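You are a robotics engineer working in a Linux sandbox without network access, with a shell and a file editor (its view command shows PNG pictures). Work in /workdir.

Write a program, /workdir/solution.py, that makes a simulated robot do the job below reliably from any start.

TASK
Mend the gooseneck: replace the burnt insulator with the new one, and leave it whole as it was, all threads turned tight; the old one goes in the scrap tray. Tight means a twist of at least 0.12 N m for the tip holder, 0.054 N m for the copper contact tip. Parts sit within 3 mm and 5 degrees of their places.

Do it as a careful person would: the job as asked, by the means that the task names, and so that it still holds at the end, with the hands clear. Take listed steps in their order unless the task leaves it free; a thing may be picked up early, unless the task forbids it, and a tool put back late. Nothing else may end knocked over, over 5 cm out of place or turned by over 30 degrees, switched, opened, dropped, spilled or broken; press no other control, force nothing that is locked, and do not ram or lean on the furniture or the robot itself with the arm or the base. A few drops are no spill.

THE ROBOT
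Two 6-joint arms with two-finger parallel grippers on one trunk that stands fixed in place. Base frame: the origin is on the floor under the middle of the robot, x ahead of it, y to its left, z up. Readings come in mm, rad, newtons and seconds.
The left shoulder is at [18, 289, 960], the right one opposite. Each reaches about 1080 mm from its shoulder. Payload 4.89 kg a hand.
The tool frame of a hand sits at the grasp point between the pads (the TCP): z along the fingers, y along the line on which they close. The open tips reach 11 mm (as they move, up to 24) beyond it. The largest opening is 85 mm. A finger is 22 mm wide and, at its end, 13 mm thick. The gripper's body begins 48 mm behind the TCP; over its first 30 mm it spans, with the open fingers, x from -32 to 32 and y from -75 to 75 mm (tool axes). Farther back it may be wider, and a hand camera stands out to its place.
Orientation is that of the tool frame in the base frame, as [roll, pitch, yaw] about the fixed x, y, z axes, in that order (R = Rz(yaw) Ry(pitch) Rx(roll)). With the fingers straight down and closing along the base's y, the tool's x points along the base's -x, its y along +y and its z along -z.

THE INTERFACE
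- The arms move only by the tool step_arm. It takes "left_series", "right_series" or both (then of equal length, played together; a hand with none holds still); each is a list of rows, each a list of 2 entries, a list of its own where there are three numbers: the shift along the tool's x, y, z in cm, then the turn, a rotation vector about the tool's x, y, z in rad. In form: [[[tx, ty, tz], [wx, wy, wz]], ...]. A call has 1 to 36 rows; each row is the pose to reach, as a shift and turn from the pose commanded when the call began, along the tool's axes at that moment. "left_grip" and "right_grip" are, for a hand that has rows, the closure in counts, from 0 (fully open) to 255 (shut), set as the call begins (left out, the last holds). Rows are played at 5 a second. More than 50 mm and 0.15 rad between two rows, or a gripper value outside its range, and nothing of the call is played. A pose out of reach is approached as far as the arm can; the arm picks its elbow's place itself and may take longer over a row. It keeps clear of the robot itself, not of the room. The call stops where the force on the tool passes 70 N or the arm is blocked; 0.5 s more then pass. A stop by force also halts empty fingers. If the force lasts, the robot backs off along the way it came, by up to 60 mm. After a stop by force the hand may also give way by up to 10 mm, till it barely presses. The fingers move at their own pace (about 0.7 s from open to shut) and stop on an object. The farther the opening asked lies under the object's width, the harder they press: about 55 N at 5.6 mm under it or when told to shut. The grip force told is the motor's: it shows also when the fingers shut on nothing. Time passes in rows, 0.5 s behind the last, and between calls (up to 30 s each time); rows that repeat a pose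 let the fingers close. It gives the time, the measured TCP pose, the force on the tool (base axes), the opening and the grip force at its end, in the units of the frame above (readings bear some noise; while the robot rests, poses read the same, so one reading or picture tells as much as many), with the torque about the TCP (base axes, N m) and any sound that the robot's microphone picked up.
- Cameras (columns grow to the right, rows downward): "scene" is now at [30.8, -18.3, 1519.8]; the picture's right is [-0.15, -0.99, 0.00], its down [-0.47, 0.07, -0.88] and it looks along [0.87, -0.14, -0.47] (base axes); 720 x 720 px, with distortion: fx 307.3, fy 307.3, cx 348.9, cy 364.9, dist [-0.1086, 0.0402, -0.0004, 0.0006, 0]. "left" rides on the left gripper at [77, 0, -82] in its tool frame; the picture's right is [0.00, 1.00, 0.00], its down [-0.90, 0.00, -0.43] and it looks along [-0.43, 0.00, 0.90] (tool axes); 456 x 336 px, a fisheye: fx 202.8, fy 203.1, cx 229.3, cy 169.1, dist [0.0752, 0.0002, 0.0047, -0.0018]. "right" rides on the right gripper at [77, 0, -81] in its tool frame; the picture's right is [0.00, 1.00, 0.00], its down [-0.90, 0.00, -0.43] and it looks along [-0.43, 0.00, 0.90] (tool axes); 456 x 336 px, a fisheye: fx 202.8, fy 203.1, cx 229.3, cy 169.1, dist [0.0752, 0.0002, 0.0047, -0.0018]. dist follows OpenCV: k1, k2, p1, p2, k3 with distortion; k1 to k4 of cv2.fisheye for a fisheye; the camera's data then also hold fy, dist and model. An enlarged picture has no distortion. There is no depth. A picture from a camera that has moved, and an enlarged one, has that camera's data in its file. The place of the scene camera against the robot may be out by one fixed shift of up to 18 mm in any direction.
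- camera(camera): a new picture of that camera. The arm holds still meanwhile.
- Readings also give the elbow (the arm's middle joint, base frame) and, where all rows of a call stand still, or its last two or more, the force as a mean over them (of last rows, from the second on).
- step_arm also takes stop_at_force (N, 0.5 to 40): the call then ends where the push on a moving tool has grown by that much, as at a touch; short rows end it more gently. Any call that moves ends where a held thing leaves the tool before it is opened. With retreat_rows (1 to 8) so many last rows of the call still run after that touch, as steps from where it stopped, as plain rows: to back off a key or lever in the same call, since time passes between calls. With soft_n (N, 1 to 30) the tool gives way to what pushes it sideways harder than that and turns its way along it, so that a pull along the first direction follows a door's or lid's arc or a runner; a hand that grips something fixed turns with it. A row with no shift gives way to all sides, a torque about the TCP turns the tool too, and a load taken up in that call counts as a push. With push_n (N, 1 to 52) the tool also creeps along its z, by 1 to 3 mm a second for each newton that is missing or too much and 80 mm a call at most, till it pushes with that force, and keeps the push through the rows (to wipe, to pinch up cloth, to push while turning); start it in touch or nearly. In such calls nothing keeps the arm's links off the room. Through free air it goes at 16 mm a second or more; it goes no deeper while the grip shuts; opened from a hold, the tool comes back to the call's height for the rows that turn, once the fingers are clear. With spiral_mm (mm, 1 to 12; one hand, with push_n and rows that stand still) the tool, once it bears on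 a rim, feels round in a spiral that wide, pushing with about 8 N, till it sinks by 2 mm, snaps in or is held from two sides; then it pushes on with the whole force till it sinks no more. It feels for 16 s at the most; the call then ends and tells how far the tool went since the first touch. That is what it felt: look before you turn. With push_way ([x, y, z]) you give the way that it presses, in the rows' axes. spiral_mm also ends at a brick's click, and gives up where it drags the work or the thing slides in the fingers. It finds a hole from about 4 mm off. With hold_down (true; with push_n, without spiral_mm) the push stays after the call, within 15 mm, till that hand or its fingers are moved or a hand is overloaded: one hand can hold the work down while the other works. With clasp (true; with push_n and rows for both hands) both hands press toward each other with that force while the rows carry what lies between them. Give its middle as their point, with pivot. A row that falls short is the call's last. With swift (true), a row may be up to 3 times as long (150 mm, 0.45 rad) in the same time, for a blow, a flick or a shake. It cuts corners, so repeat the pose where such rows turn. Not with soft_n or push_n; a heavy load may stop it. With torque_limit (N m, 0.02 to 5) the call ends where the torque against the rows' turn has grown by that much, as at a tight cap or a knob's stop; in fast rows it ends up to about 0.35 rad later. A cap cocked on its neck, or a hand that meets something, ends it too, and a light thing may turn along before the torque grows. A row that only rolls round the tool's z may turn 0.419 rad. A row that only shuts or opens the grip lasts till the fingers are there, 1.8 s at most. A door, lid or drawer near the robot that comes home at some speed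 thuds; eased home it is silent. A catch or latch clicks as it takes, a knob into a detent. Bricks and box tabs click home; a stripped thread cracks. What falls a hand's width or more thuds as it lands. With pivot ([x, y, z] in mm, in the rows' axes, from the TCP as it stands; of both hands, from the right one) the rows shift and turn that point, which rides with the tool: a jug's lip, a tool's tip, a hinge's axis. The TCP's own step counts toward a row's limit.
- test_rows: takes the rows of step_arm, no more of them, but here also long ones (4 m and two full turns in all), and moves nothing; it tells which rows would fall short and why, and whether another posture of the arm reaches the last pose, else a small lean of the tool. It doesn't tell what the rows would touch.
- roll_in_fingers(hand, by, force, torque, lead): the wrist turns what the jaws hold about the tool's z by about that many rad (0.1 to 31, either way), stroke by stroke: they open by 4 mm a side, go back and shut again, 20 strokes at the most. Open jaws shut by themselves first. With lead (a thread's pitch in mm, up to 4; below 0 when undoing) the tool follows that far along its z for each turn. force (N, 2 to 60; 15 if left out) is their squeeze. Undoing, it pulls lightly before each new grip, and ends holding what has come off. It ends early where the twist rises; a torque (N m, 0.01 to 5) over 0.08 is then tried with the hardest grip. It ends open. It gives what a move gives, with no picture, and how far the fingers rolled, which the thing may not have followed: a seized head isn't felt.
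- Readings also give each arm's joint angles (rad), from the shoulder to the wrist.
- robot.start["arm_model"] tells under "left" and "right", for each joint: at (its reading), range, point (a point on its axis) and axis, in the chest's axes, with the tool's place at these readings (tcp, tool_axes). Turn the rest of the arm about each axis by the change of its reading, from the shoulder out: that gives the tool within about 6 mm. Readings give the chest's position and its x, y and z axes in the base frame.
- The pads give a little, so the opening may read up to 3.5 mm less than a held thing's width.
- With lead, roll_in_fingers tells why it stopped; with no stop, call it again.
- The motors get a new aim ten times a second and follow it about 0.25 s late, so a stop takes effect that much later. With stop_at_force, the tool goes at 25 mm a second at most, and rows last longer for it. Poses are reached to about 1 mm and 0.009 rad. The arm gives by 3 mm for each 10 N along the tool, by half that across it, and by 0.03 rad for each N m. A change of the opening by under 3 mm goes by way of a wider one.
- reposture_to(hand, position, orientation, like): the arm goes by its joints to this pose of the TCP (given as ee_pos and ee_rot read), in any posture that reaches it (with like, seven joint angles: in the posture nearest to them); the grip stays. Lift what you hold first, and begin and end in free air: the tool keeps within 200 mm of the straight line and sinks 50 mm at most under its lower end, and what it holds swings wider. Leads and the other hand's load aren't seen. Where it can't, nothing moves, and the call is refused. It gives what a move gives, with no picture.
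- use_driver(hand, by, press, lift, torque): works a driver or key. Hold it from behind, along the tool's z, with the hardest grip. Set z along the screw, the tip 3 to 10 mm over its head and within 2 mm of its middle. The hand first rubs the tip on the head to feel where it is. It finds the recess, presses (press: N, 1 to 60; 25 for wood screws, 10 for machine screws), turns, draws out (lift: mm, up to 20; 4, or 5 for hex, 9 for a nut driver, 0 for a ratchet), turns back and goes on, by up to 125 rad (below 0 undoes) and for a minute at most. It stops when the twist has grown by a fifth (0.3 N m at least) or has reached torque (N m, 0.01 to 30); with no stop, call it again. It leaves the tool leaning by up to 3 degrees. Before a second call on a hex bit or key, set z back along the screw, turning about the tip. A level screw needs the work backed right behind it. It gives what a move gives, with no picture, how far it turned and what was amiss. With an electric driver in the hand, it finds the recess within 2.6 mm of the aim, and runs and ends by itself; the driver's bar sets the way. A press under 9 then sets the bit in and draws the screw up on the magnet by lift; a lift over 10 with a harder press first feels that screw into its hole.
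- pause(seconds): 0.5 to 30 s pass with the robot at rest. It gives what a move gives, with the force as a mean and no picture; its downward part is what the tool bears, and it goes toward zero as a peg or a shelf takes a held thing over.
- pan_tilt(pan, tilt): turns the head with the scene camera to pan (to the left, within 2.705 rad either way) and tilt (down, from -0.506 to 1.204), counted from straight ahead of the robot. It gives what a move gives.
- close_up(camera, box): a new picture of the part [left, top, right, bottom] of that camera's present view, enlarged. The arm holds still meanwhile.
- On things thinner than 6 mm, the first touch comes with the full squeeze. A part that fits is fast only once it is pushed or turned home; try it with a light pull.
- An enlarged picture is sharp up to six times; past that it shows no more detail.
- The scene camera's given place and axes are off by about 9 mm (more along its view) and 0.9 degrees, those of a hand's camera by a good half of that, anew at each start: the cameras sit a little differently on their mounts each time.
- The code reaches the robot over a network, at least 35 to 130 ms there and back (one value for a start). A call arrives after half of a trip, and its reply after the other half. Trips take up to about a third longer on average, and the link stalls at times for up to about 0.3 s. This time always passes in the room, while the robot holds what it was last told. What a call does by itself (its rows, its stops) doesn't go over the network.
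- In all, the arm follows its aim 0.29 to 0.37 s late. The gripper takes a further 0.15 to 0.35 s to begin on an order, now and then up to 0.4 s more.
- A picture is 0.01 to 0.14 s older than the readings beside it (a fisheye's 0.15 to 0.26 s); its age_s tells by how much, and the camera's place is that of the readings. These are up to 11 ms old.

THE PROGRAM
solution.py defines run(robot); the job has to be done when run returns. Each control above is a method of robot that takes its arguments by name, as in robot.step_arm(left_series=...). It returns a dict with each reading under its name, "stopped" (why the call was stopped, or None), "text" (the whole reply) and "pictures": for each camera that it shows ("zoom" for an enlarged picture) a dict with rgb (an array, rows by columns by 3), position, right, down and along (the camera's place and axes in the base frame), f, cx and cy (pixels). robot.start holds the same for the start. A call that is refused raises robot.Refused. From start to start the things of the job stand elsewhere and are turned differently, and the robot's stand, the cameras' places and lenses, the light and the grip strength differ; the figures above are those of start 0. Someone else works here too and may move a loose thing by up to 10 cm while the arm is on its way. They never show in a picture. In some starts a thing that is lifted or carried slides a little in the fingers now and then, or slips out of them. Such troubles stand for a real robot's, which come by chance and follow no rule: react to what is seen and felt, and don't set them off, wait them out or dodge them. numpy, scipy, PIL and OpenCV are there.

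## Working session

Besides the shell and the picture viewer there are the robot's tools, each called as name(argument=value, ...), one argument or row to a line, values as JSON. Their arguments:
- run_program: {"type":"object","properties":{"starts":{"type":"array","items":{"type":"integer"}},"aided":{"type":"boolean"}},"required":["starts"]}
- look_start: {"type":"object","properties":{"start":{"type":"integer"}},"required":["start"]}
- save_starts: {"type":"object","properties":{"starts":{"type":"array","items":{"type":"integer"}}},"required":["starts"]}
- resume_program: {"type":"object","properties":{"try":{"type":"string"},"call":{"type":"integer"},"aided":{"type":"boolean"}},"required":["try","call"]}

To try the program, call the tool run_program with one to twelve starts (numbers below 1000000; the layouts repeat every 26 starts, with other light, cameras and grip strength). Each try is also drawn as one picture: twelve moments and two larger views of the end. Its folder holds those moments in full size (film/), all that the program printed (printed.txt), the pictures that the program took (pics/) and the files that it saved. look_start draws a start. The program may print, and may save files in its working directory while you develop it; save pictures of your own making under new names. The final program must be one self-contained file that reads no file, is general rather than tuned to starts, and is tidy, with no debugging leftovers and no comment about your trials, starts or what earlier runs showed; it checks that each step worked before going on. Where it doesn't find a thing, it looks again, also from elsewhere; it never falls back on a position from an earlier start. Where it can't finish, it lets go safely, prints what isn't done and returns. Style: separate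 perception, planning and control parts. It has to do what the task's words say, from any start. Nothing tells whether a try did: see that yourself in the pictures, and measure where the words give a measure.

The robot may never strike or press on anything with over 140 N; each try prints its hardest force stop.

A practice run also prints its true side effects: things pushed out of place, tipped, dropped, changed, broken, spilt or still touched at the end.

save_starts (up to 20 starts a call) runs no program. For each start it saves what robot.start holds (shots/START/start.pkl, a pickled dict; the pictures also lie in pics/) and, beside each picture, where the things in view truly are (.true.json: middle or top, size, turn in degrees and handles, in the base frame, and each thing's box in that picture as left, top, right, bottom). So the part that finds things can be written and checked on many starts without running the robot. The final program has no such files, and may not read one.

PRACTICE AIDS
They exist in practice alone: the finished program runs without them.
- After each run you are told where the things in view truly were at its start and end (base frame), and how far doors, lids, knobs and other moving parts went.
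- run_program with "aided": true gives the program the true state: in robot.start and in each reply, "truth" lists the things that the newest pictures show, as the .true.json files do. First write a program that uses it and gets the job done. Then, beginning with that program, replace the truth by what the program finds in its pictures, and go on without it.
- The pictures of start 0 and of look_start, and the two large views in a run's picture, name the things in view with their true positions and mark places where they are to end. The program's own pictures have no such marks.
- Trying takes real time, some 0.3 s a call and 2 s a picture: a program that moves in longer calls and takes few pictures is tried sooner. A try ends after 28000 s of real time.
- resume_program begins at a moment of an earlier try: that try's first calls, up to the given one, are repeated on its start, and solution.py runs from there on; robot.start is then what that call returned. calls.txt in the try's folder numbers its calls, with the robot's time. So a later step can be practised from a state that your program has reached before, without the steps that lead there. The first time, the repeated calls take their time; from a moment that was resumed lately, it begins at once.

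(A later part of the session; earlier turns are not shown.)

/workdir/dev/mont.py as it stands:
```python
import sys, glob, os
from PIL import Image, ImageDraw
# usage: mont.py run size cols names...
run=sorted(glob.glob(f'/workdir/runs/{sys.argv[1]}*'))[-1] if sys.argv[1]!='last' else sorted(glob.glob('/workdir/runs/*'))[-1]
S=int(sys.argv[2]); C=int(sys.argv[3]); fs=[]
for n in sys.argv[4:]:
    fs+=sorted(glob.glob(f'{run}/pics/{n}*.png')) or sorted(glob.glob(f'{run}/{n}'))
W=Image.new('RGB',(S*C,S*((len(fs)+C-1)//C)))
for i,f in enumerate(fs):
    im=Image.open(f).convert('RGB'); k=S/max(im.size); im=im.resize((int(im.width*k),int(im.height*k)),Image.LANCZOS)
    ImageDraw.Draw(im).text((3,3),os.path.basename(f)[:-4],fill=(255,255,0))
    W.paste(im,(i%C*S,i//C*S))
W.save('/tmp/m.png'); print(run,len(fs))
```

run_program(
  starts=[0,2,3,5,7,8,15,16,18,20,21,23],
  aided=true,
)

```text
start 0: the program ran to its end; ended at 681 s after 398 calls; force stops 0; side effects: none; picture: runs/013_start0/film.png
truly, at the start (base frame, mm): new insulator middle [793.0, -211.0, 747.0], turned -23.0 degrees; long nozzle middle [890.0, -140.0, 916.0], turned -90.0 degrees; burnt insulator middle [890.0, -140.0, 865.0], turned -90.0 degrees; neck scrap top [890.0, 210.0, 744.0], turned -90.0 degrees
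truly, at the end (base frame, mm): new insulator middle [890.0, -141.0, 865.0], turned -25.0 degrees; green seal ring middle [890.0, -141.0, 876.0], turned -93.0 degrees; long nozzle middle [890.0, -140.0, 929.0], turned -89.0 degrees; burnt insulator middle [890.0, 211.0, 751.0], turned -90.0 degrees; neck scrap top [890.0, 210.0, 744.0], turned -90.0 degrees; scrap tray middle [890.0, 210.0, 756.0], turned -90.0 degrees; tip block middle [910.0, -369.0, 746.0], turned -90.0 degrees
   t 35.3 heard: pop
pulled: t=35.3 p=[ 890.6 -140.5 1029.1] yaw=-0.01 F=[0.1, 0.5, -1.4] open=27.4 gf=54.0
break copper -0.073 12.3
undone copper 5
break holder -0.023 16.8
undone holder 5
fit new: dz=0.4 dxy=[-0.8 -0.7] dt=9 ): it sank and bears again, or is held fro [890.0, -141.0, 865.0] 0
fit green: dz=-0.2 dxy=[-0.8 -0.6] dt=8 ): it sank and bears again, or is held fro [890.0, -141.0, 876.0] 0
fit sleeve: dz=0.4 dxy=[-0.4  0.1] dt=6 ): it sank and bears again, or is held fro [890.0, -140.0, 888.0] 0
fit holder: dz=-0.6 dxy=[0.1 0.1] dt=16 ): it sank and bears again, or is held fro [890.0, -140.0, 917.0] 0
screwed holder total 25.8 [-0.02, 0.08, 0.17, 0.19, 0.2] open 17.7 [890.0, -140.0, 912.0] -100.0 t 473.4
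fit diffuser: dz=0.5 dxy=[-0.2 -0.3] dt=15 ): it sank and bears again, or is held fro [890.0, -140.0, 913.0] 0
fit copper: dz=-0.5 dxy=[-0.4  0.1] dt=12 ): it sank and bears again, or is held fro [890.0, -140.0, 945.0] 1
screwed copper total 25.5 [0.13, 0.24, 0.22, 0.19, 0.2] open 14.3 [890.0, -140.0, 940.0] -45.0 t 612.2
fit nozzle: dz=13.3 dxy=[-0.1 -0.1] dt=13 None [890.0, -140.0, 929.0] 0

start 2: the program ran to its end; ended at 379 s after 238 calls; force stops 1, the hardest at 70 N; side effects: neck insulator old is still touched; picture: runs/013_start2/film.png
truly, at the start (base frame, mm): new insulator middle [759.0, -380.0, 747.0], turned -120.0 degrees; long nozzle middle [790.0, -40.0, 916.0], turned -90.0 degrees; burnt insulator middle [790.0, -40.0, 865.0], turned -90.0 degrees; neck scrap top [790.0, 310.0, 744.0], turned -90.0 degrees
truly, at the end (base frame, mm): new insulator middle [790.0, -41.0, 865.0], turned -120.0 degrees; steel sleeve middle [678.0, 35.0, 748.0], turned -89.0 degrees; gas diffuser middle [679.0, -38.0, 747.0], turned -90.0 degrees; tip holder middle [679.0, -117.0, 756.0], turned 150.0 degrees; copper contact tip middle [811.0, -248.0, 763.0], turned 180.0 degrees; burnt insulator middle [683.0, 62.0, 747.0], turned -89.0 degrees; neck scrap top [790.0, 310.0, 744.0], turned -90.0 degrees; scrap tray middle [790.0, 310.0, 756.0], turned -90.0 degrees; tip block middle [810.0, -270.0, 746.0], turned -90.0 degrees; leaflet middle [1028.0, 97.0, 873.0], turned -85.0 degrees
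   t 34.8 heard: pop
pulled: t=34.8 p=[ 790.1  -39.7 1030.2] yaw=-0.00 F=[-0.8, 0.5, -2.2] open=27.3 gf=33.2
break copper -0.085 12.3
undone copper 5
SLIDE copper lifted t 114.0 [ 0.2 -0.3 14.9] -> [ 0.1  0.3 13.6] tilt 0 0 open 12.6 at [790.0, -41.0, 959.0]
break holder -0.0 16.9
undone holder 5
BAD PUT {'name': 'tip holder', 'centre': [679.0, -117.0, 756.0], 'size': [17.0, 20.0, 32.0], 'yaw': 150.0, 'tilt': 0, 'foot_top_z': [740.0, 772.0]} [ 680. -120.]
fit new: dz=0.1 dxy=[-0.7 -0.5] dt=9 ): it sank and bears again, or is held fro [790.0, -41.0, 865.0] 0
fit green: dz=0.2 dxy=[ 0.3 -0.2] dt=6 ): it sank and bears again, or is held fro [790.0, -40.0, 876.0] 0
hit on way to sleeve: t=374.9 p=[679.3  41.9 776.6] yaw=0.00 F=[-0.9, -0.6, 1.1] open=37.9 gf=0.0
TROUBLE stopped in row 1 (right hand): the force on the tool passed its limit at 70 N (the readings are from after the stop); the commanded pose is now the measured one

start 3: the program ran to its end; ended at 712 s after 391 calls; force stops 0; side effects: none; picture: runs/013_start3/film.png
truly, at the start (base frame, mm): new insulator middle [775.0, -255.0, 747.0], turned -144.0 degrees; long nozzle middle [890.0, -140.0, 916.0], turned -90.0 degrees; burnt insulator middle [890.0, -140.0, 865.0], turned -90.0 degrees; neck scrap top [890.0, 210.0, 744.0], turned -90.0 degrees
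truly, at the end (base frame, mm): new insulator middle [890.0, -140.0, 865.0], turned -145.0 degrees; long nozzle middle [890.0, -140.0, 928.0], turned -90.0 degrees; burnt insulator middle [890.0, 209.0, 751.0], turned -89.0 degrees; neck scrap top [890.0, 210.0, 744.0], turned -90.0 degrees; scrap tray middle [890.0, 210.0, 756.0], turned -90.0 degrees; tip block middle [910.0, -370.0, 746.0], turned -90.0 degrees
   t 36.4 heard: pop
pulled: t=36.4 p=[ 889.5 -139.8 1029.3] yaw=-0.00 F=[-1.4, -0.8, -1.7] open=27.0 gf=47.8
break copper -0.042 12.5
undone copper 5
break holder -0.002 16.8
undone holder 5
fit new: dz=-0.6 dxy=[-0.6 -0.2] dt=9 ): it sank and bears again, or is held fro [890.0, -140.0, 865.0] 0
fit green: dz=-0.9 dxy=[-0.6 -0.2] dt=8 ): it sank and bears again, or is held fro [890.0, -140.0, 876.0] 0
fit sleeve: dz=0.9 dxy=[-1.3 -0.2] dt=10 ): it sank and bears again, or is held fro [890.0, -140.0, 888.0] 0
fit holder: dz=-0.4 dxy=[0.7 0. ] dt=12 ): it sank and bears again, or is held fro [890.0, -140.0, 917.0] 0
screwed holder total 25.8 [-0.09, 0.11, 0.18, 0.2, 0.23] open 17.5 [890.0, -140.0, 912.0] -102.0 t 497.1
fit diffuser: dz=0.1 dxy=[-0.6  0.6] dt=14 ): it sank and bears again, or is held fro [890.0, -140.0, 913.0] 0
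fit copper: dz=1.2 dxy=[0.  0.1] dt=5 ): it sank and bears again, or is held fro [890.0, -140.0, 945.0] 0
screwed copper total 25.2 [0.11, 0.2, 0.21, 0.2, 0.22] open 13.8 [890.0, -140.0, 940.0] -29.0 t 632.9
fit nozzle: dz=12.6 dxy=[-0.1 -0.5] dt=23 None [890.0, -140.0, 928.0] 1

start 5: the program ran to its end; ended at 661 s after 399 calls; force stops 0; side effects: none; picture: runs/013_start5/film.png
truly, at the start (base frame, mm): new insulator middle [823.0, -459.0, 747.0], turned 156.0 degrees; long nozzle middle [840.0, -140.0, 916.0], turned -90.0 degrees; burnt insulator middle [840.0, -140.0, 865.0], turned -90.0 degrees; neck scrap top [840.0, 210.0, 744.0], turned -90.0 degrees
truly, at the end (base frame, mm): new insulator middle [840.0, -141.0, 865.0], turned 154.0 degrees; long nozzle middle [839.0, -140.0, 929.0], turned -89.0 degrees; burnt insulator middle [841.0, 209.0, 751.0], turned -90.0 degrees; neck scrap top [840.0, 210.0, 744.0], turned -90.0 degrees; scrap tray middle [840.0, 210.0, 756.0], turned -90.0 degrees; tip block middle [860.0, -370.0, 746.0], turned -90.0 degrees
   t 34.6 heard: pop
pulled: t=34.6 p=[ 840.4 -139.8 1029.4] yaw=-0.00 F=[-0.6, -0.9, -1.3] open=27.2 gf=30.0
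break copper -0.057 12.4
undone copper 5
SLIDE copper lifted t 113.9 [-0.4 -0.2 13.7] -> [-0.1  0.2 15.2] tilt 0 1 open 12.5 at [840.0, -141.0, 957.0]
break holder -0.012 16.9
undone holder 5
fit new: dz=-0.1 dxy=[-0.4 -0.5] dt=8 ): it sank and bears again, or is held fro [840.0, -141.0, 865.0] 0
fit green: dz=0.1 dxy=[-0.1  0. ] dt=5 ): it sank and bears again, or is held fro [840.0, -140.0, 876.0] 0
fit sleeve: dz=-0.1 dxy=[-0.3 -0.6] dt=7 ): it sank and bears again, or is held fro [840.0, -141.0, 888.0] 0
fit holder: dz=0.1 dxy=[-0.3 -0.3] dt=6 ): it sank and bears again, or is held fro [840.0, -140.0, 917.0] 0
screwed holder total 25.5 [-0.04, 0.11, 0.14, 0.14, 0.16] open 18.1 [840.0, -140.0, 912.0] -82.0 t 473.7
fit diffuser: dz=-0.7 dxy=[-0.2  0. ] dt=6 ): it sank and bears again, or is held fro [840.0, -140.0, 913.0] 0
fit copper: dz=-0.1 dxy=[ 0.  -0.5] dt=5 ): it sank and bears again, or is held fro [840.0, -140.0, 945.0] 0
screwed copper total 25.2 [0.11, 0.15, 0.16, 0.17, 0.16] open 13.9 [840.0, -140.0, 940.0] -28.0 t 596.2
fit nozzle: dz=12.9 dxy=[-0.4 -0.5] dt=13 None [839.0, -140.0, 929.0] 0
odd grip burnt: t=647.0 p=[731.5  19.9 764.5] yaw=0.00 F=[-0.5, -0.1, -0.5] open=28.4 gf=29.6
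{'name': 'burnt insulator', 'centre': [732.0, 20.0, 747.0], 'size': [28.0, 27.0, 14.0], 'yaw': -90.0, 'tilt': 0, 'foot_top_z': [740.0, 754.0]}

start 7: the program ran to its end; ended at 668 s after 386 calls; force stops 0; side effects: none; picture: runs/013_start7/film.png
truly, at the start (base frame, mm): new insulator middle [735.0, -316.0, 747.0], turned 139.0 degrees; long nozzle middle [840.0, -140.0, 916.0], turned -90.0 degrees; burnt insulator middle [840.0, -140.0, 865.0], turned -90.0 degrees; neck scrap top [840.0, 210.0, 744.0], turned -90.0 degrees
truly, at the end (base frame, mm): new insulator middle [840.0, -140.0, 865.0], turned 139.0 degrees; long nozzle middle [839.0, -141.0, 929.0], turned -90.0 degrees; burnt insulator middle [839.0, 210.0, 751.0], turned -90.0 degrees; neck scrap top [840.0, 210.0, 744.0], turned -90.0 degrees; scrap tray middle [840.0, 210.0, 756.0], turned -90.0 degrees; tip block middle [860.0, -370.0, 746.0], turned -90.0 degrees
   t 36.3 heard: pop
pulled: t=36.3 p=[ 840.3 -140.7 1028.9] yaw=-0.00 F=[0.4, 0.3, -2.1] open=27.1 gf=45.5
break copper -0.018 12.3
undone copper 5
SLIDE copper lifted t 114.0 [-0.3 -0.4 13.3] -> [-0.4  0.1 14.9] tilt 0 0 open 12.6 at [839.0, -140.0, 957.0]
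break holder -0.012 17.0
undone holder 5
fit new: dz=-0.1 dxy=[-0.2  0. ] dt=8 ): it sank and bears again, or is held fro [840.0, -140.0, 865.0] 0
fit green: dz=-1.5 dxy=[0.9 0. ] dt=9 ): it sank and bears again, or is held fro [840.0, -140.0, 876.0] 0
fit sleeve: dz=-0.4 dxy=[0.6 0. ] dt=7 ): it sank and bears again, or is held fro [840.0, -140.0, 888.0] 0
fit holder: dz=-0.4 dxy=[-0.3 -0.1] dt=4 ): it sank and bears again, or is held fro [840.0, -140.0, 917.0] 0
screwed holder total 25.5 [-0.06, 0.1, 0.13, 0.15, 0.2] open 17.2 [840.0, -140.0, 912.0] -86.0 t 477.6
fit diffuser: dz=-0.5 dxy=[0.3 0.3] dt=5 ): it sank and bears again, or is held fro [840.0, -140.0, 913.0] 0
fit copper: dz=-0.1 dxy=[ 0.  -0.4] dt=6 ): it sank and bears again, or is held fro [840.0, -140.0, 945.0] 0
screwed copper total 25.3 [0.12, 0.19, 0.19, 0.2, 0.17] open 13.8 [840.0, -140.0, 940.0] -28.0 t 597.8
fit nozzle: dz=12.5 dxy=[-0.5 -0.8] dt=15 None [839.0, -141.0, 929.0] 1

start 8: the program ran to its end; ended at 651 s after 396 calls; force stops 0; side effects: none; picture: runs/013_start8/film.png
truly, at the start (base frame, mm): new insulator middle [632.0, -195.0, 747.0], turned 7.0 degrees; long nozzle middle [790.0, -140.0, 916.0], turned -90.0 degrees; burnt insulator middle [790.0, -140.0, 865.0], turned -90.0 degrees; neck scrap top [790.0, 210.0, 744.0], turned -90.0 degrees
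truly, at the end (base frame, mm): new insulator middle [790.0, -140.0, 865.0], turned 6.0 degrees; long nozzle middle [790.0, -140.0, 929.0], turned -90.0 degrees; burnt insulator middle [790.0, 210.0, 751.0], turned -90.0 degrees; neck scrap top [790.0, 210.0, 744.0], turned -90.0 degrees; scrap tray middle [790.0, 210.0, 756.0], turned -90.0 degrees; tip block middle [810.0, -370.0, 746.0], turned -90.0 degrees
   t 34.9 heard: pop
pulled: t=34.9 p=[ 790.1 -140.2 1029.9] yaw=0.00 F=[-0.2, 0.1, -2.1] open=27.3 gf=40.9
break copper -0.005 12.3
undone copper 5
break holder -0.038 16.8
undone holder 5
fit new: dz=0.0 dxy=[-0.7  0.1] dt=9 ): it sank and bears again, or is held fro [790.0, -140.0, 865.0] 0
fit green: dz=0.8 dxy=[-0.6 -0.4] dt=8 ): it sank and bears again, or is held fro [790.0, -140.0, 876.0] 0
fit sleeve: dz=0.2 dxy=[-1.1 -0.3] dt=8 ): it sank and bears again, or is held fro [790.0, -140.0, 888.0] 0
fit holder: dz=-0.6 dxy=[-0.2  0.1] dt=6 ): it sank and bears again, or is held fro [790.0, -140.0, 917.0] 0
screwed holder total 25.5 [-0.07, 0.1, 0.13, 0.15, 0.21] open 17.4 [790.0, -140.0, 912.0] -88.0 t 461.3
fit diffuser: dz=-0.3 dxy=[0.8 0.6] dt=8 ): it sank and bears again, or is held fro [790.0, -139.0, 913.0] 0
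fit copper: dz=0.6 dxy=[-0.1  0.1] dt=5 ): it sank and bears again, or is held fro [790.0, -140.0, 945.0] 0
screwed copper total 25.2 [0.08, 0.21, 0.2, 0.19, 0.19] open 13.9 [790.0, -140.0, 940.0] -27.0 t 583.2
fit nozzle: dz=13.3 dxy=[0.1 0.1] dt=13 None [790.0, -140.0, 929.0] 0

start 15: the program ran to its end; ended at 379 s after 247 calls; force stops 1, the hardest at 70 N; side effects: neck holder is still touched; picture: runs/013_start15/film.png
truly, at the start (base frame, mm): new insulator middle [639.0, -199.0, 747.0], turned -20.0 degrees; long nozzle middle [790.0, -90.0, 916.0], turned -90.0 degrees; burnt insulator middle [790.0, -90.0, 865.0], turned -90.0 degrees; neck scrap top [790.0, 260.0, 744.0], turned -90.0 degrees
truly, at the end (base frame, mm): new insulator middle [790.0, -90.0, 865.0], turned -21.0 degrees; gas diffuser middle [680.0, -90.0, 747.0], turned -90.0 degrees; tip holder middle [681.0, -7.0, 756.0], turned 143.0 degrees; copper contact tip middle [809.0, -298.0, 763.0], turned 179.0 degrees; long nozzle middle [819.0, -470.0, 784.0], turned -90.0 degrees; burnt insulator middle [683.0, 16.0, 747.0], turned -88.0 degrees; neck scrap top [790.0, 260.0, 744.0], turned -90.0 degrees; scrap tray middle [790.0, 260.0, 756.0], turned -90.0 degrees; tip block middle [810.0, -320.0, 746.0], turned -90.0 degrees; leaflet middle [1043.0, -105.0, 873.0], turned -108.0 degrees
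   t 33.7 heard: pop
pulled: t=33.7 p=[ 790.4  -90.3 1030.5] yaw=-0.00 F=[-0.3, 0.1, -1.7] open=27.3 gf=41.3
break copper -0.082 12.3
undone copper 5
break holder 0.015 16.7
undone holder 5
fit new: dz=-0.5 dxy=[ 0.  -0.3] dt=8 ): it sank and bears again, or is held fro [790.0, -90.0, 865.0] 0
fit green: dz=-0.5 dxy=[-0.5 -0.2] dt=6 ): it sank and bears again, or is held fro [790.0, -90.0, 876.0] 0
fit sleeve: dz=-0.3 dxy=[-0.5 -0.8] dt=7 ): it sank and bears again, or is held fro [790.0, -91.0, 888.0] 0
hit on way to holder: t=367.9 p=[680.5  -9.6 777.1] yaw=0.00 F=[0.9, -0.4, -0.6] open=34.8 gf=0.0
odd grip holder: t=378.1 p=[682.9  -5.4 777.3] yaw=0.00 F=[-6.1, 14.9, 60.1] open=14.1 gf=21.0
{'name': 'tip holder', 'centre': [680.0, -5.0, 757.0], 'size': [17.0, 20.0, 32.0], 'yaw': 143.0, 'tilt': 4, 'foot_top_z': [740.0, 773.0]}
TROUBLE stopped in row 2 (right hand): the force on the tool passed its limit at 70 N (the readings are from after the stop); the commanded pose is now the measured one

start 16: the program ran to its end; ended at 43 s after 34 calls; force stops 0; side effects: neck nozzle is still touched; picture: runs/013_start16/film.png
truly, at the start (base frame, mm): new insulator middle [657.0, -121.0, 747.0], turned -121.0 degrees; long nozzle middle [790.0, -40.0, 916.0], turned -90.0 degrees; burnt insulator middle [790.0, -40.0, 865.0], turned -90.0 degrees; neck scrap top [790.0, 310.0, 744.0], turned -90.0 degrees
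truly, at the end (base frame, mm): new insulator middle [657.0, -121.0, 747.0], turned -121.0 degrees; steel sleeve middle [790.0, -40.0, 888.0], turned -90.0 degrees; gas diffuser middle [790.0, -40.0, 913.0], turned -89.0 degrees; tip holder middle [790.0, -40.0, 912.0], turned -90.0 degrees; copper contact tip middle [790.0, -40.0, 940.0], turned -90.0 degrees; long nozzle middle [823.0, -421.0, 785.0], turned -89.0 degrees; burnt insulator middle [790.0, -40.0, 865.0], turned -90.0 degrees; neck scrap top [790.0, 310.0, 744.0], turned -90.0 degrees; tip block middle [810.0, -270.0, 746.0], turned -90.0 degrees; carton of gas shrouds middle [1195.0, -460.0, 775.0], turned -85.0 degrees; leaflet middle [1003.0, -68.0, 873.0], turned -94.0 degrees
   t 36.1 heard: pop
pulled: t=36.1 p=[ 789.2  -39.1 1029.9] yaw=-0.00 F=[-0.5, -0.4, -1.5] open=26.9 gf=35.2
   t 42.9 heard: thud
SLIDE nozzle put t 42.9 [ 7.   0.1 17.6] -> [15.9 -0.8 44.5] tilt 0 3 open 27.0 at [823.0, -421.0, 785.0]
TROUBLE dropped

start 18: the program ran to its end; ended at 684 s after 390 calls; force stops 0; side effects: none; picture: runs/013_start18/film.png
truly, at the start (base frame, mm): new insulator middle [768.0, -332.0, 747.0], turned -16.0 degrees; long nozzle middle [840.0, -190.0, 916.0], turned -90.0 degrees; burnt insulator middle [840.0, -190.0, 865.0], turned -90.0 degrees; neck scrap top [840.0, 160.0, 744.0], turned -90.0 degrees
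truly, at the end (base frame, mm): new insulator middle [840.0, -190.0, 865.0], turned -17.0 degrees; steel sleeve middle [840.0, -190.0, 888.0], turned -94.0 degrees; long nozzle middle [842.0, -187.0, 936.0], turned -84.0 degrees; burnt insulator middle [840.0, 159.0, 751.0], turned -85.0 degrees; neck scrap top [840.0, 160.0, 744.0], turned -90.0 degrees; scrap tray middle [840.0, 160.0, 756.0], turned -90.0 degrees; tip block middle [860.0, -420.0, 746.0], turned -90.0 degrees
   t 35.5 heard: pop
pulled: t=35.5 p=[ 839.7 -190.4 1030. ] yaw=-0.00 F=[-0.5, -0.6, -1.9] open=27.4 gf=36.5
break copper -0.088 12.3
undone copper 5
SLIDE copper put t 132.3 [-0.4  0.1 14. ] -> [ 0.5 -0.1 15.5] tilt 0 0 open 12.3 at [859.0, -398.0, 777.0]
break holder -0.032 16.6
undone holder 5
fit new: dz=1.1 dxy=[-0.6  0. ] dt=7 ): it sank and bears again, or is held fro [840.0, -190.0, 865.0] 0
SLIDE green fit t 356.1 [ 0.4 -0.3 21.5] -> [ 0.6  0.1 19.1] tilt 0 0 open 19.1 at [839.0, -190.0, 915.0]
fit green: dz=-1.5 dxy=[0.1 0. ] dt=6 ): it sank and bears again, or is held fro [840.0, -190.0, 877.0] 0
fit sleeve: dz=0.6 dxy=[-1.  -0.2] dt=7 ): it sank and bears again, or is held fro [840.0, -190.0, 888.0] 0
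fit holder: dz=-0.7 dxy=[-0.2  0.2] dt=5 ): it sank and bears again, or is held fro [840.0, -190.0, 917.0] 0
screwed holder total 25.5 [-0.08, 0.14, 0.15, 0.16, 0.18] open 17.8 [840.0, -190.0, 912.0] -84.0 t 484.2
fit diffuser: dz=0.3 dxy=[-1.  -0.5] dt=7 ): it sank and bears again, or is held fro [840.0, -190.0, 913.0] 0
fit copper: dz=0.6 dxy=[-0.3  0.5] dt=8 ): it sank and bears again, or is held fro [840.0, -190.0, 945.0] 1
screwed copper total 25.5 [0.13, 0.21, 0.21, 0.2, 0.18] open 14.1 [840.0, -190.0, 940.0] -44.0 t 614.4
fit nozzle: dz=23.9 dxy=[1.7 1.1] dt=8 ): it sank and bears again, or is held fro [841.0, -189.0, 940.0] 1
MOVED burnt [729.  21. 747.] [680. -49. 747.] t 659.5 {'name': 'burnt insulator', 'centre': [680.0, -49.0, 747.0], 'size': [28.0, 27.0, 14.0], 'yaw': -85.0, 'tilt': 0, 'foot_top_z': [740.0, 754.0]}

start 20: the program ran to its end; ended at 311 s after 212 calls; force stops 0; side effects: none; picture: runs/013_start20/film.png
truly, at the start (base frame, mm): new insulator middle [646.0, -447.0, 747.0], turned -28.0 degrees; long nozzle middle [790.0, -190.0, 916.0], turned -90.0 degrees; burnt insulator middle [790.0, -190.0, 865.0], turned -90.0 degrees; neck scrap top [790.0, 160.0, 744.0], turned -90.0 degrees
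truly, at the end (base frame, mm): new insulator middle [639.0, -503.0, 747.0], turned -24.0 degrees; green seal ring middle [680.0, -351.0, 744.0], turned -90.0 degrees; steel sleeve middle [680.0, -109.0, 748.0], turned -90.0 degrees; gas diffuser middle [680.0, -189.0, 747.0], turned -90.0 degrees; tip holder middle [681.0, -270.0, 756.0], turned 150.0 degrees; copper contact tip middle [809.0, -399.0, 763.0], turned 179.0 degrees; long nozzle middle [821.0, -569.0, 784.0], turned -90.0 degrees; burnt insulator middle [679.0, 20.0, 747.0], turned -91.0 degrees; neck scrap top [790.0, 160.0, 744.0], turned -90.0 degrees; leaflet middle [968.0, -203.0, 873.0], turned -90.0 degrees; tip block middle [810.0, -420.0, 746.0], turned -90.0 degrees; scrap tray middle [790.0, 160.0, 756.0], turned -90.0 degrees
   t 34.1 heard: pop
pulled: t=34.1 p=[ 790.6 -189.8 1029.3] yaw=-0.00 F=[0.0, -0.4, -1.9] open=27.3 gf=47.7
break copper -0.062 12.3
undone copper 5
break holder -0.012 16.7
undone holder 5
odd grip new: t=301.1 p=[ 646.1 -447.3  765.3] yaw=0.00 F=[0.3, 0.7, 0.4] open=19.6 gf=0.1
{'name': 'new insulator', 'centre': [639.0, -503.0, 747.0], 'size': [28.0, 27.0, 14.0], 'yaw': -24.0, 'tilt': 0, 'foot_top_z': [740.0, 754.0]}
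SLIDE new fit t 310.6 [  7.3 -55.6  18.5] -> [ 152.  -311.4  189.1] tilt 0 0 open 19.6 at [639.0, -503.0, 747.0]
TROUBLE dropped

start 21: the program ran to its end; ended at 350 s after 227 calls; force stops 0; side effects: none; picture: runs/013_start21/film.png
truly, at the start (base frame, mm): new insulator middle [784.0, -422.0, 747.0], turned 40.0 degrees; long nozzle middle [840.0, -190.0, 916.0], turned -90.0 degrees; burnt insulator middle [840.0, -190.0, 865.0], turned -90.0 degrees; neck scrap top [840.0, 160.0, 744.0], turned -90.0 degrees
truly, at the end (base frame, mm): new insulator middle [840.0, -190.0, 865.0], turned 39.0 degrees; steel sleeve middle [729.0, -109.0, 748.0], turned -53.0 degrees; gas diffuser middle [729.0, -188.0, 747.0], turned -91.0 degrees; tip holder middle [730.0, -269.0, 756.0], turned 150.0 degrees; copper contact tip middle [860.0, -397.0, 763.0], turned 180.0 degrees; long nozzle middle [871.0, -570.0, 784.0], turned -90.0 degrees; burnt insulator middle [730.0, 21.0, 747.0], turned -90.0 degrees; neck scrap top [840.0, 160.0, 744.0], turned -90.0 degrees; scrap tray middle [840.0, 160.0, 756.0], turned -90.0 degrees; tip block middle [860.0, -420.0, 746.0], turned -90.0 degrees; leaflet middle [1117.0, -253.0, 873.0], turned -86.0 degrees
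   t 33.6 heard: pop
pulled: t=33.6 p=[ 840.9 -190.2 1029.9] yaw=-0.00 F=[0.3, -0.3, -1.4] open=27.3 gf=33.8
break copper -0.085 12.3
undone copper 5
break holder 0.0 16.8
undone holder 5
fit new: dz=0.2 dxy=[0.5 0.1] dt=10 ): it sank and bears again, or is held fro [840.0, -190.0, 865.0] 0
fit green: dz=-0.1 dxy=[-1.  -0.1] dt=6 ): it sank and bears again, or is held fro [840.0, -190.0, 876.0] 0
TROUBLE stopped in row 5 (right hand): the held thing left the tool; the commanded pose is now the measured one

start 23: the program ran to its end; ended at 354 s after 231 calls; force stops 0; side effects: neck seat is still touched; picture: runs/013_start23/film.png
truly, at the start (base frame, mm): new insulator middle [801.0, -371.0, 747.0], turned -87.0 degrees; long nozzle middle [840.0, -90.0, 916.0], turned -90.0 degrees; burnt insulator middle [840.0, -90.0, 865.0], turned -90.0 degrees; neck scrap top [840.0, 260.0, 744.0], turned -90.0 degrees
truly, at the end (base frame, mm): new insulator middle [840.0, -90.0, 865.0], turned -87.0 degrees; steel sleeve middle [730.0, -14.0, 749.0], turned -87.0 degrees; gas diffuser middle [730.0, -90.0, 747.0], turned -90.0 degrees; tip holder middle [731.0, -170.0, 756.0], turned 150.0 degrees; copper contact tip middle [861.0, -297.0, 763.0], turned 180.0 degrees; long nozzle middle [870.0, -469.0, 784.0], turned -90.0 degrees; burnt insulator middle [734.0, 22.0, 747.0], turned -89.0 degrees; neck scrap top [840.0, 260.0, 744.0], turned -90.0 degrees; scrap tray middle [840.0, 260.0, 756.0], turned -90.0 degrees; leaflet middle [1052.0, -5.0, 873.0], turned -86.0 degrees; tip block middle [860.0, -320.0, 746.0], turned -90.0 degrees
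   t 33.6 heard: pop
pulled: t=33.6 p=[ 840.7  -90.1 1029.2] yaw=-0.00 F=[0.4, 0.3, -1.1] open=27.4 gf=37.5
break copper -0.092 12.1
undone copper 5
break holder -0.003 16.9
undone holder 5
BAD PUT {'name': 'burnt insulator', 'centre': [732.0, 27.0, 747.0], 'size': [28.0, 27.0, 14.0], 'yaw': -89.0, 'tilt': 0, 'foot_top_z': [740.0, 754.0]} [730.  20.]
fit new: dz=-0.2 dxy=[ 0.5 -0.3] dt=7 ): it sank and bears again, or is held fro [840.0, -90.0, 865.0] 0
fit green: dz=0.6 dxy=[-0.5 -0.5] dt=6 ): it sank and bears again, or is held fro [840.0, -91.0, 876.0] 0
hit on way to sleeve: t=346.9 p=[730.5 -11.1 776.6] yaw=-0.00 F=[0.3, -0.9, 1.4] open=38.1 gf=0.0
odd grip sleeve: t=352.7 p=[730.4 -13.7 764. ] yaw=-0.00 F=[0.3, 0.5, 1.7] open=28.7 gf=35.6
{'name': 'steel sleeve', 'centre': [729.0, -13.0, 748.0], 'size': [20.0, 19.0, 16.0], 'yaw': -87.0, 'tilt': 1, 'foot_top_z': [740.0, 756.0]}
TROUBLE stopped in row 2 (right hand): the held thing left the tool; the commanded pose is now the measured one
```

```bash
cd /workdir; for d in $(ls -d runs/013*); do echo $d $(stat -c '%y' $d/printed.txt | cut -c12-19) $(stat -c '%w' $d | cut -c12-19) $(tail -1 $d/calls.txt); done; du -sh runs; df -h . | tail -1; ls runs/013_start16 runs/013_start16/pics | tr '\n' ' '; tail -8 runs/013_start16/calls.txt; tail -8 runs/013_start21/calls.txt; python3 dev/mont.py 013_start16 300 6 '0[1-4]*'
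```

```text
runs/013_start0 08:17:07 08:01:31 398 680.6 s step_arm
runs/013_start15 08:10:56 08:01:31 247 379.1 s step_arm
runs/013_start16 08:02:58 08:01:31 34 43.3 s camera
runs/013_start18 08:17:03 08:01:56 390 684.1 s step_arm
runs/013_start2 08:10:30 08:01:56 238 378.8 s step_arm
runs/013_start20 08:09:50 08:02:24 212 310.9 s camera
runs/013_start21 08:10:48 08:02:25 227 349.8 s step_arm
runs/013_start23 08:10:22 08:01:56 231 353.5 s step_arm
runs/013_start3 08:17:39 08:01:55 391 711.6 s step_arm
runs/013_start5 08:17:00 08:01:32 399 660.9 s step_arm
runs/013_start7 08:17:10 08:02:25 386 667.6 s step_arm
runs/013_start8 08:16:50 08:02:23 396 651.3 s step_arm
290M	runs
/dev/vda        252G  1.7G   80G   3% /
runs/013_start16: calls.txt film film.png log.json pics printed.txt solution.py  runs/013_start16/pics: 000_left.json 000_left.png 000_right.json 000_right.png 000_scene.json 000_scene.png 002_right.json 002_right.png 003_zoom.json 003_zoom.png 005_right.json 005_right.png 007_zoom.json 007_zoom.png 009_right.json 009_right.png 010_zoom.json 010_zoom.png 014_right.json 014_right.png 015_zoom.json 015_zoom.png 017_right.json 017_right.png 018_zoom.json 018_zoom.png 021_right.json 021_right.png 022_zoom.json 022_zoom.png 024_zoom.json 024_zoom.png 026_zoom.json 026_zoom.png 031_zoom.json 031_zoom.png 034_zoom.json 034_zoom.png 038_zoom.json 038_zoom.png 039_right.json 039_right.png 040_scene.json 040_scene.png 27 32.0 s close_up
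28 36.1 s step_arm
29 36.2 s close_up
30 39.9 s step_arm
31 42.9 s step_arm
32 43.0 s close_up
33 43.2 s camera
34 43.3 s camera
220 341.4 s step_arm
221 341.5 s camera
222 341.5 s close_up
223 344.5 s step_arm
224 345.4 s step_arm
225 347.5 s step_arm
226 347.6 s close_up
227 349.8 s step_arm
/workdir/runs/013_start16 14
```

View /tmp/m.png

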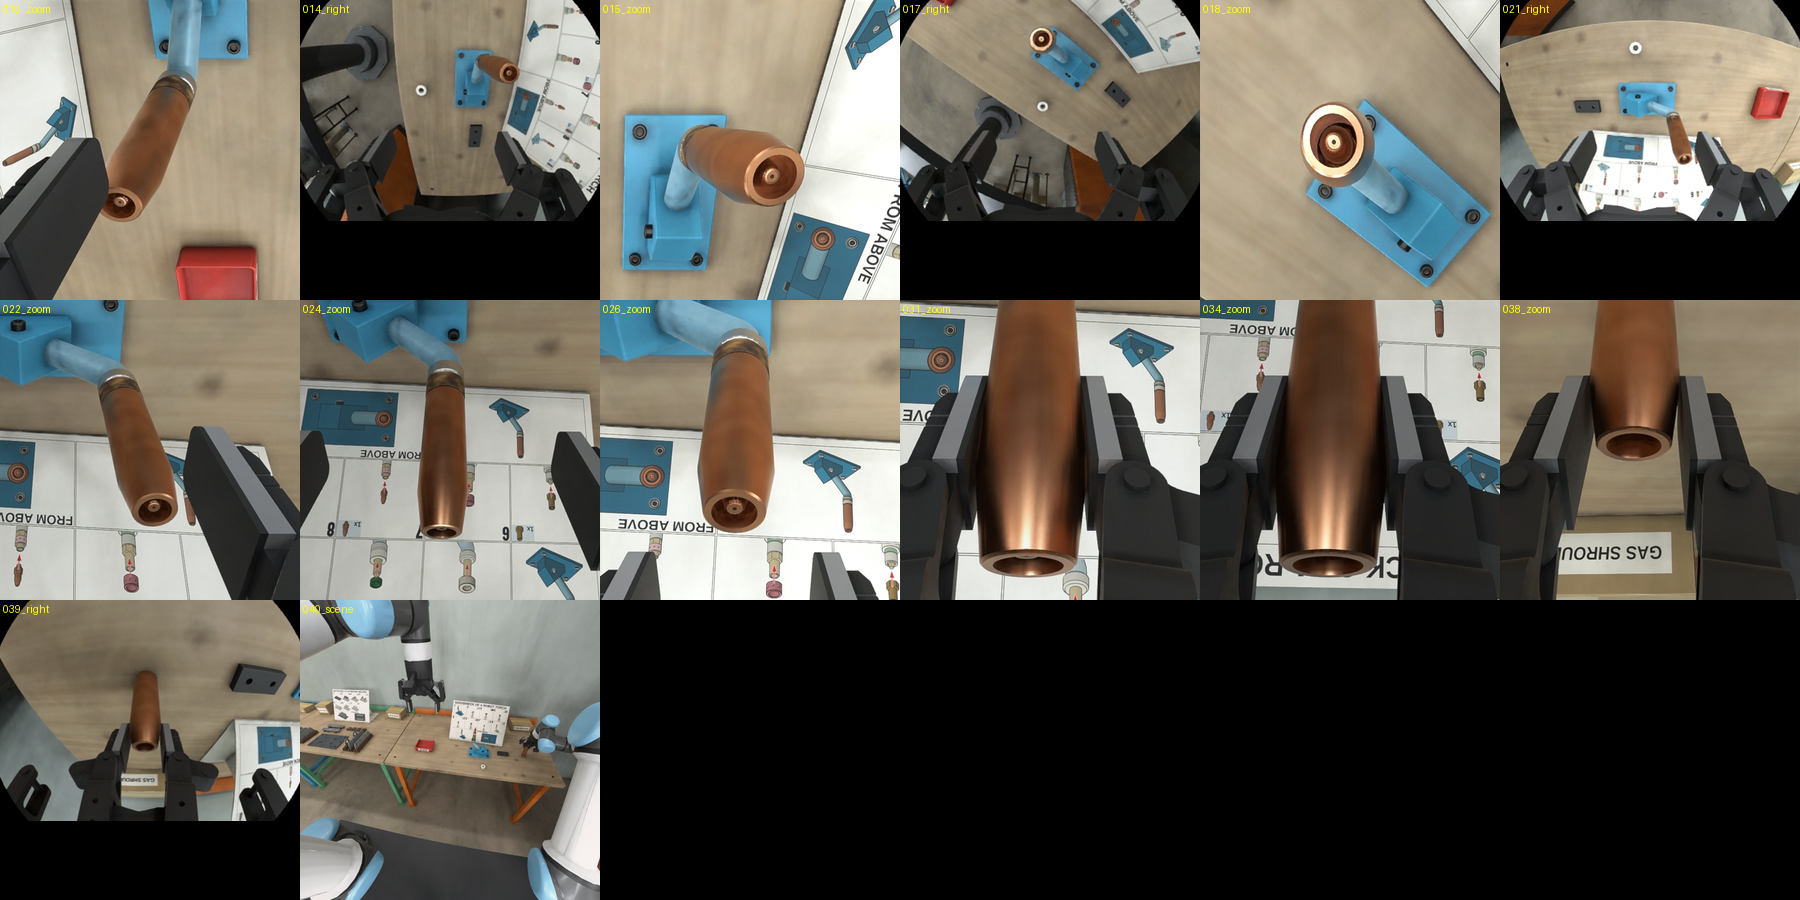

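```bash
cd /workdir; cat > dev/data.py <<'EOF'
import glob, json, os, re, numpy as np
from PIL import Image, ImageDraw
def load_pic(f):
    d=json.load(open(f[:-4]+'.json')); d['rgb']=np.array(Image.open(f).convert('RGB'))
    for k in('position','right','down','along'): d[k]=np.array(d[k],float)
    return d
def shots(run):
    run=sorted(glob.glob(f'/workdir/runs/{run}'))[-1]
    log=json.load(open(run+'/log.json'))
    fs=sorted([f for f in glob.glob(run+'/pics/*.png') if not os.path.basename(f).startswith('000_')],key=lambda f:int(os.path.basename(f).split('_')[0]))
    assert len(fs)==len(log),(len(fs),len(log))
    for l,f in zip(log,fs): l['file']=f
    return log
def sheet(ims,labels,S=300,C=6,out='/tmp/m.png'):
    W=Image.new('RGB',(S*C,S*((len(ims)+C-1)//C)))
    for i,(im,l) in enumerate(zip(ims,labels)):
        if isinstance(im,str): im=Image.open(im).convert('RGB')
        elif isinstance(im,np.ndarray): im=Image.fromarray(im)
        k=S/max(im.size); im=im.resize((int(im.width*k),int(im.height*k)),Image.LANCZOS)
        ImageDraw.Draw(im).text((3,3),l,fill=(255,255,0)); W.paste(im,(i%C*S,i//C*S))
    W.save(out)
EOF
cd dev; python3 -c "
from data import *
L=[l for l in shots('013_start18') if l['tag'].startswith(('hover','block','done','survey')) or l['tag'].endswith('fit') or l['tag'].startswith('neck')]
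print(len(L))
sheet([l['file'] for l in L],[l['tag'] for l in L],260,7)"
```

```text
27
```

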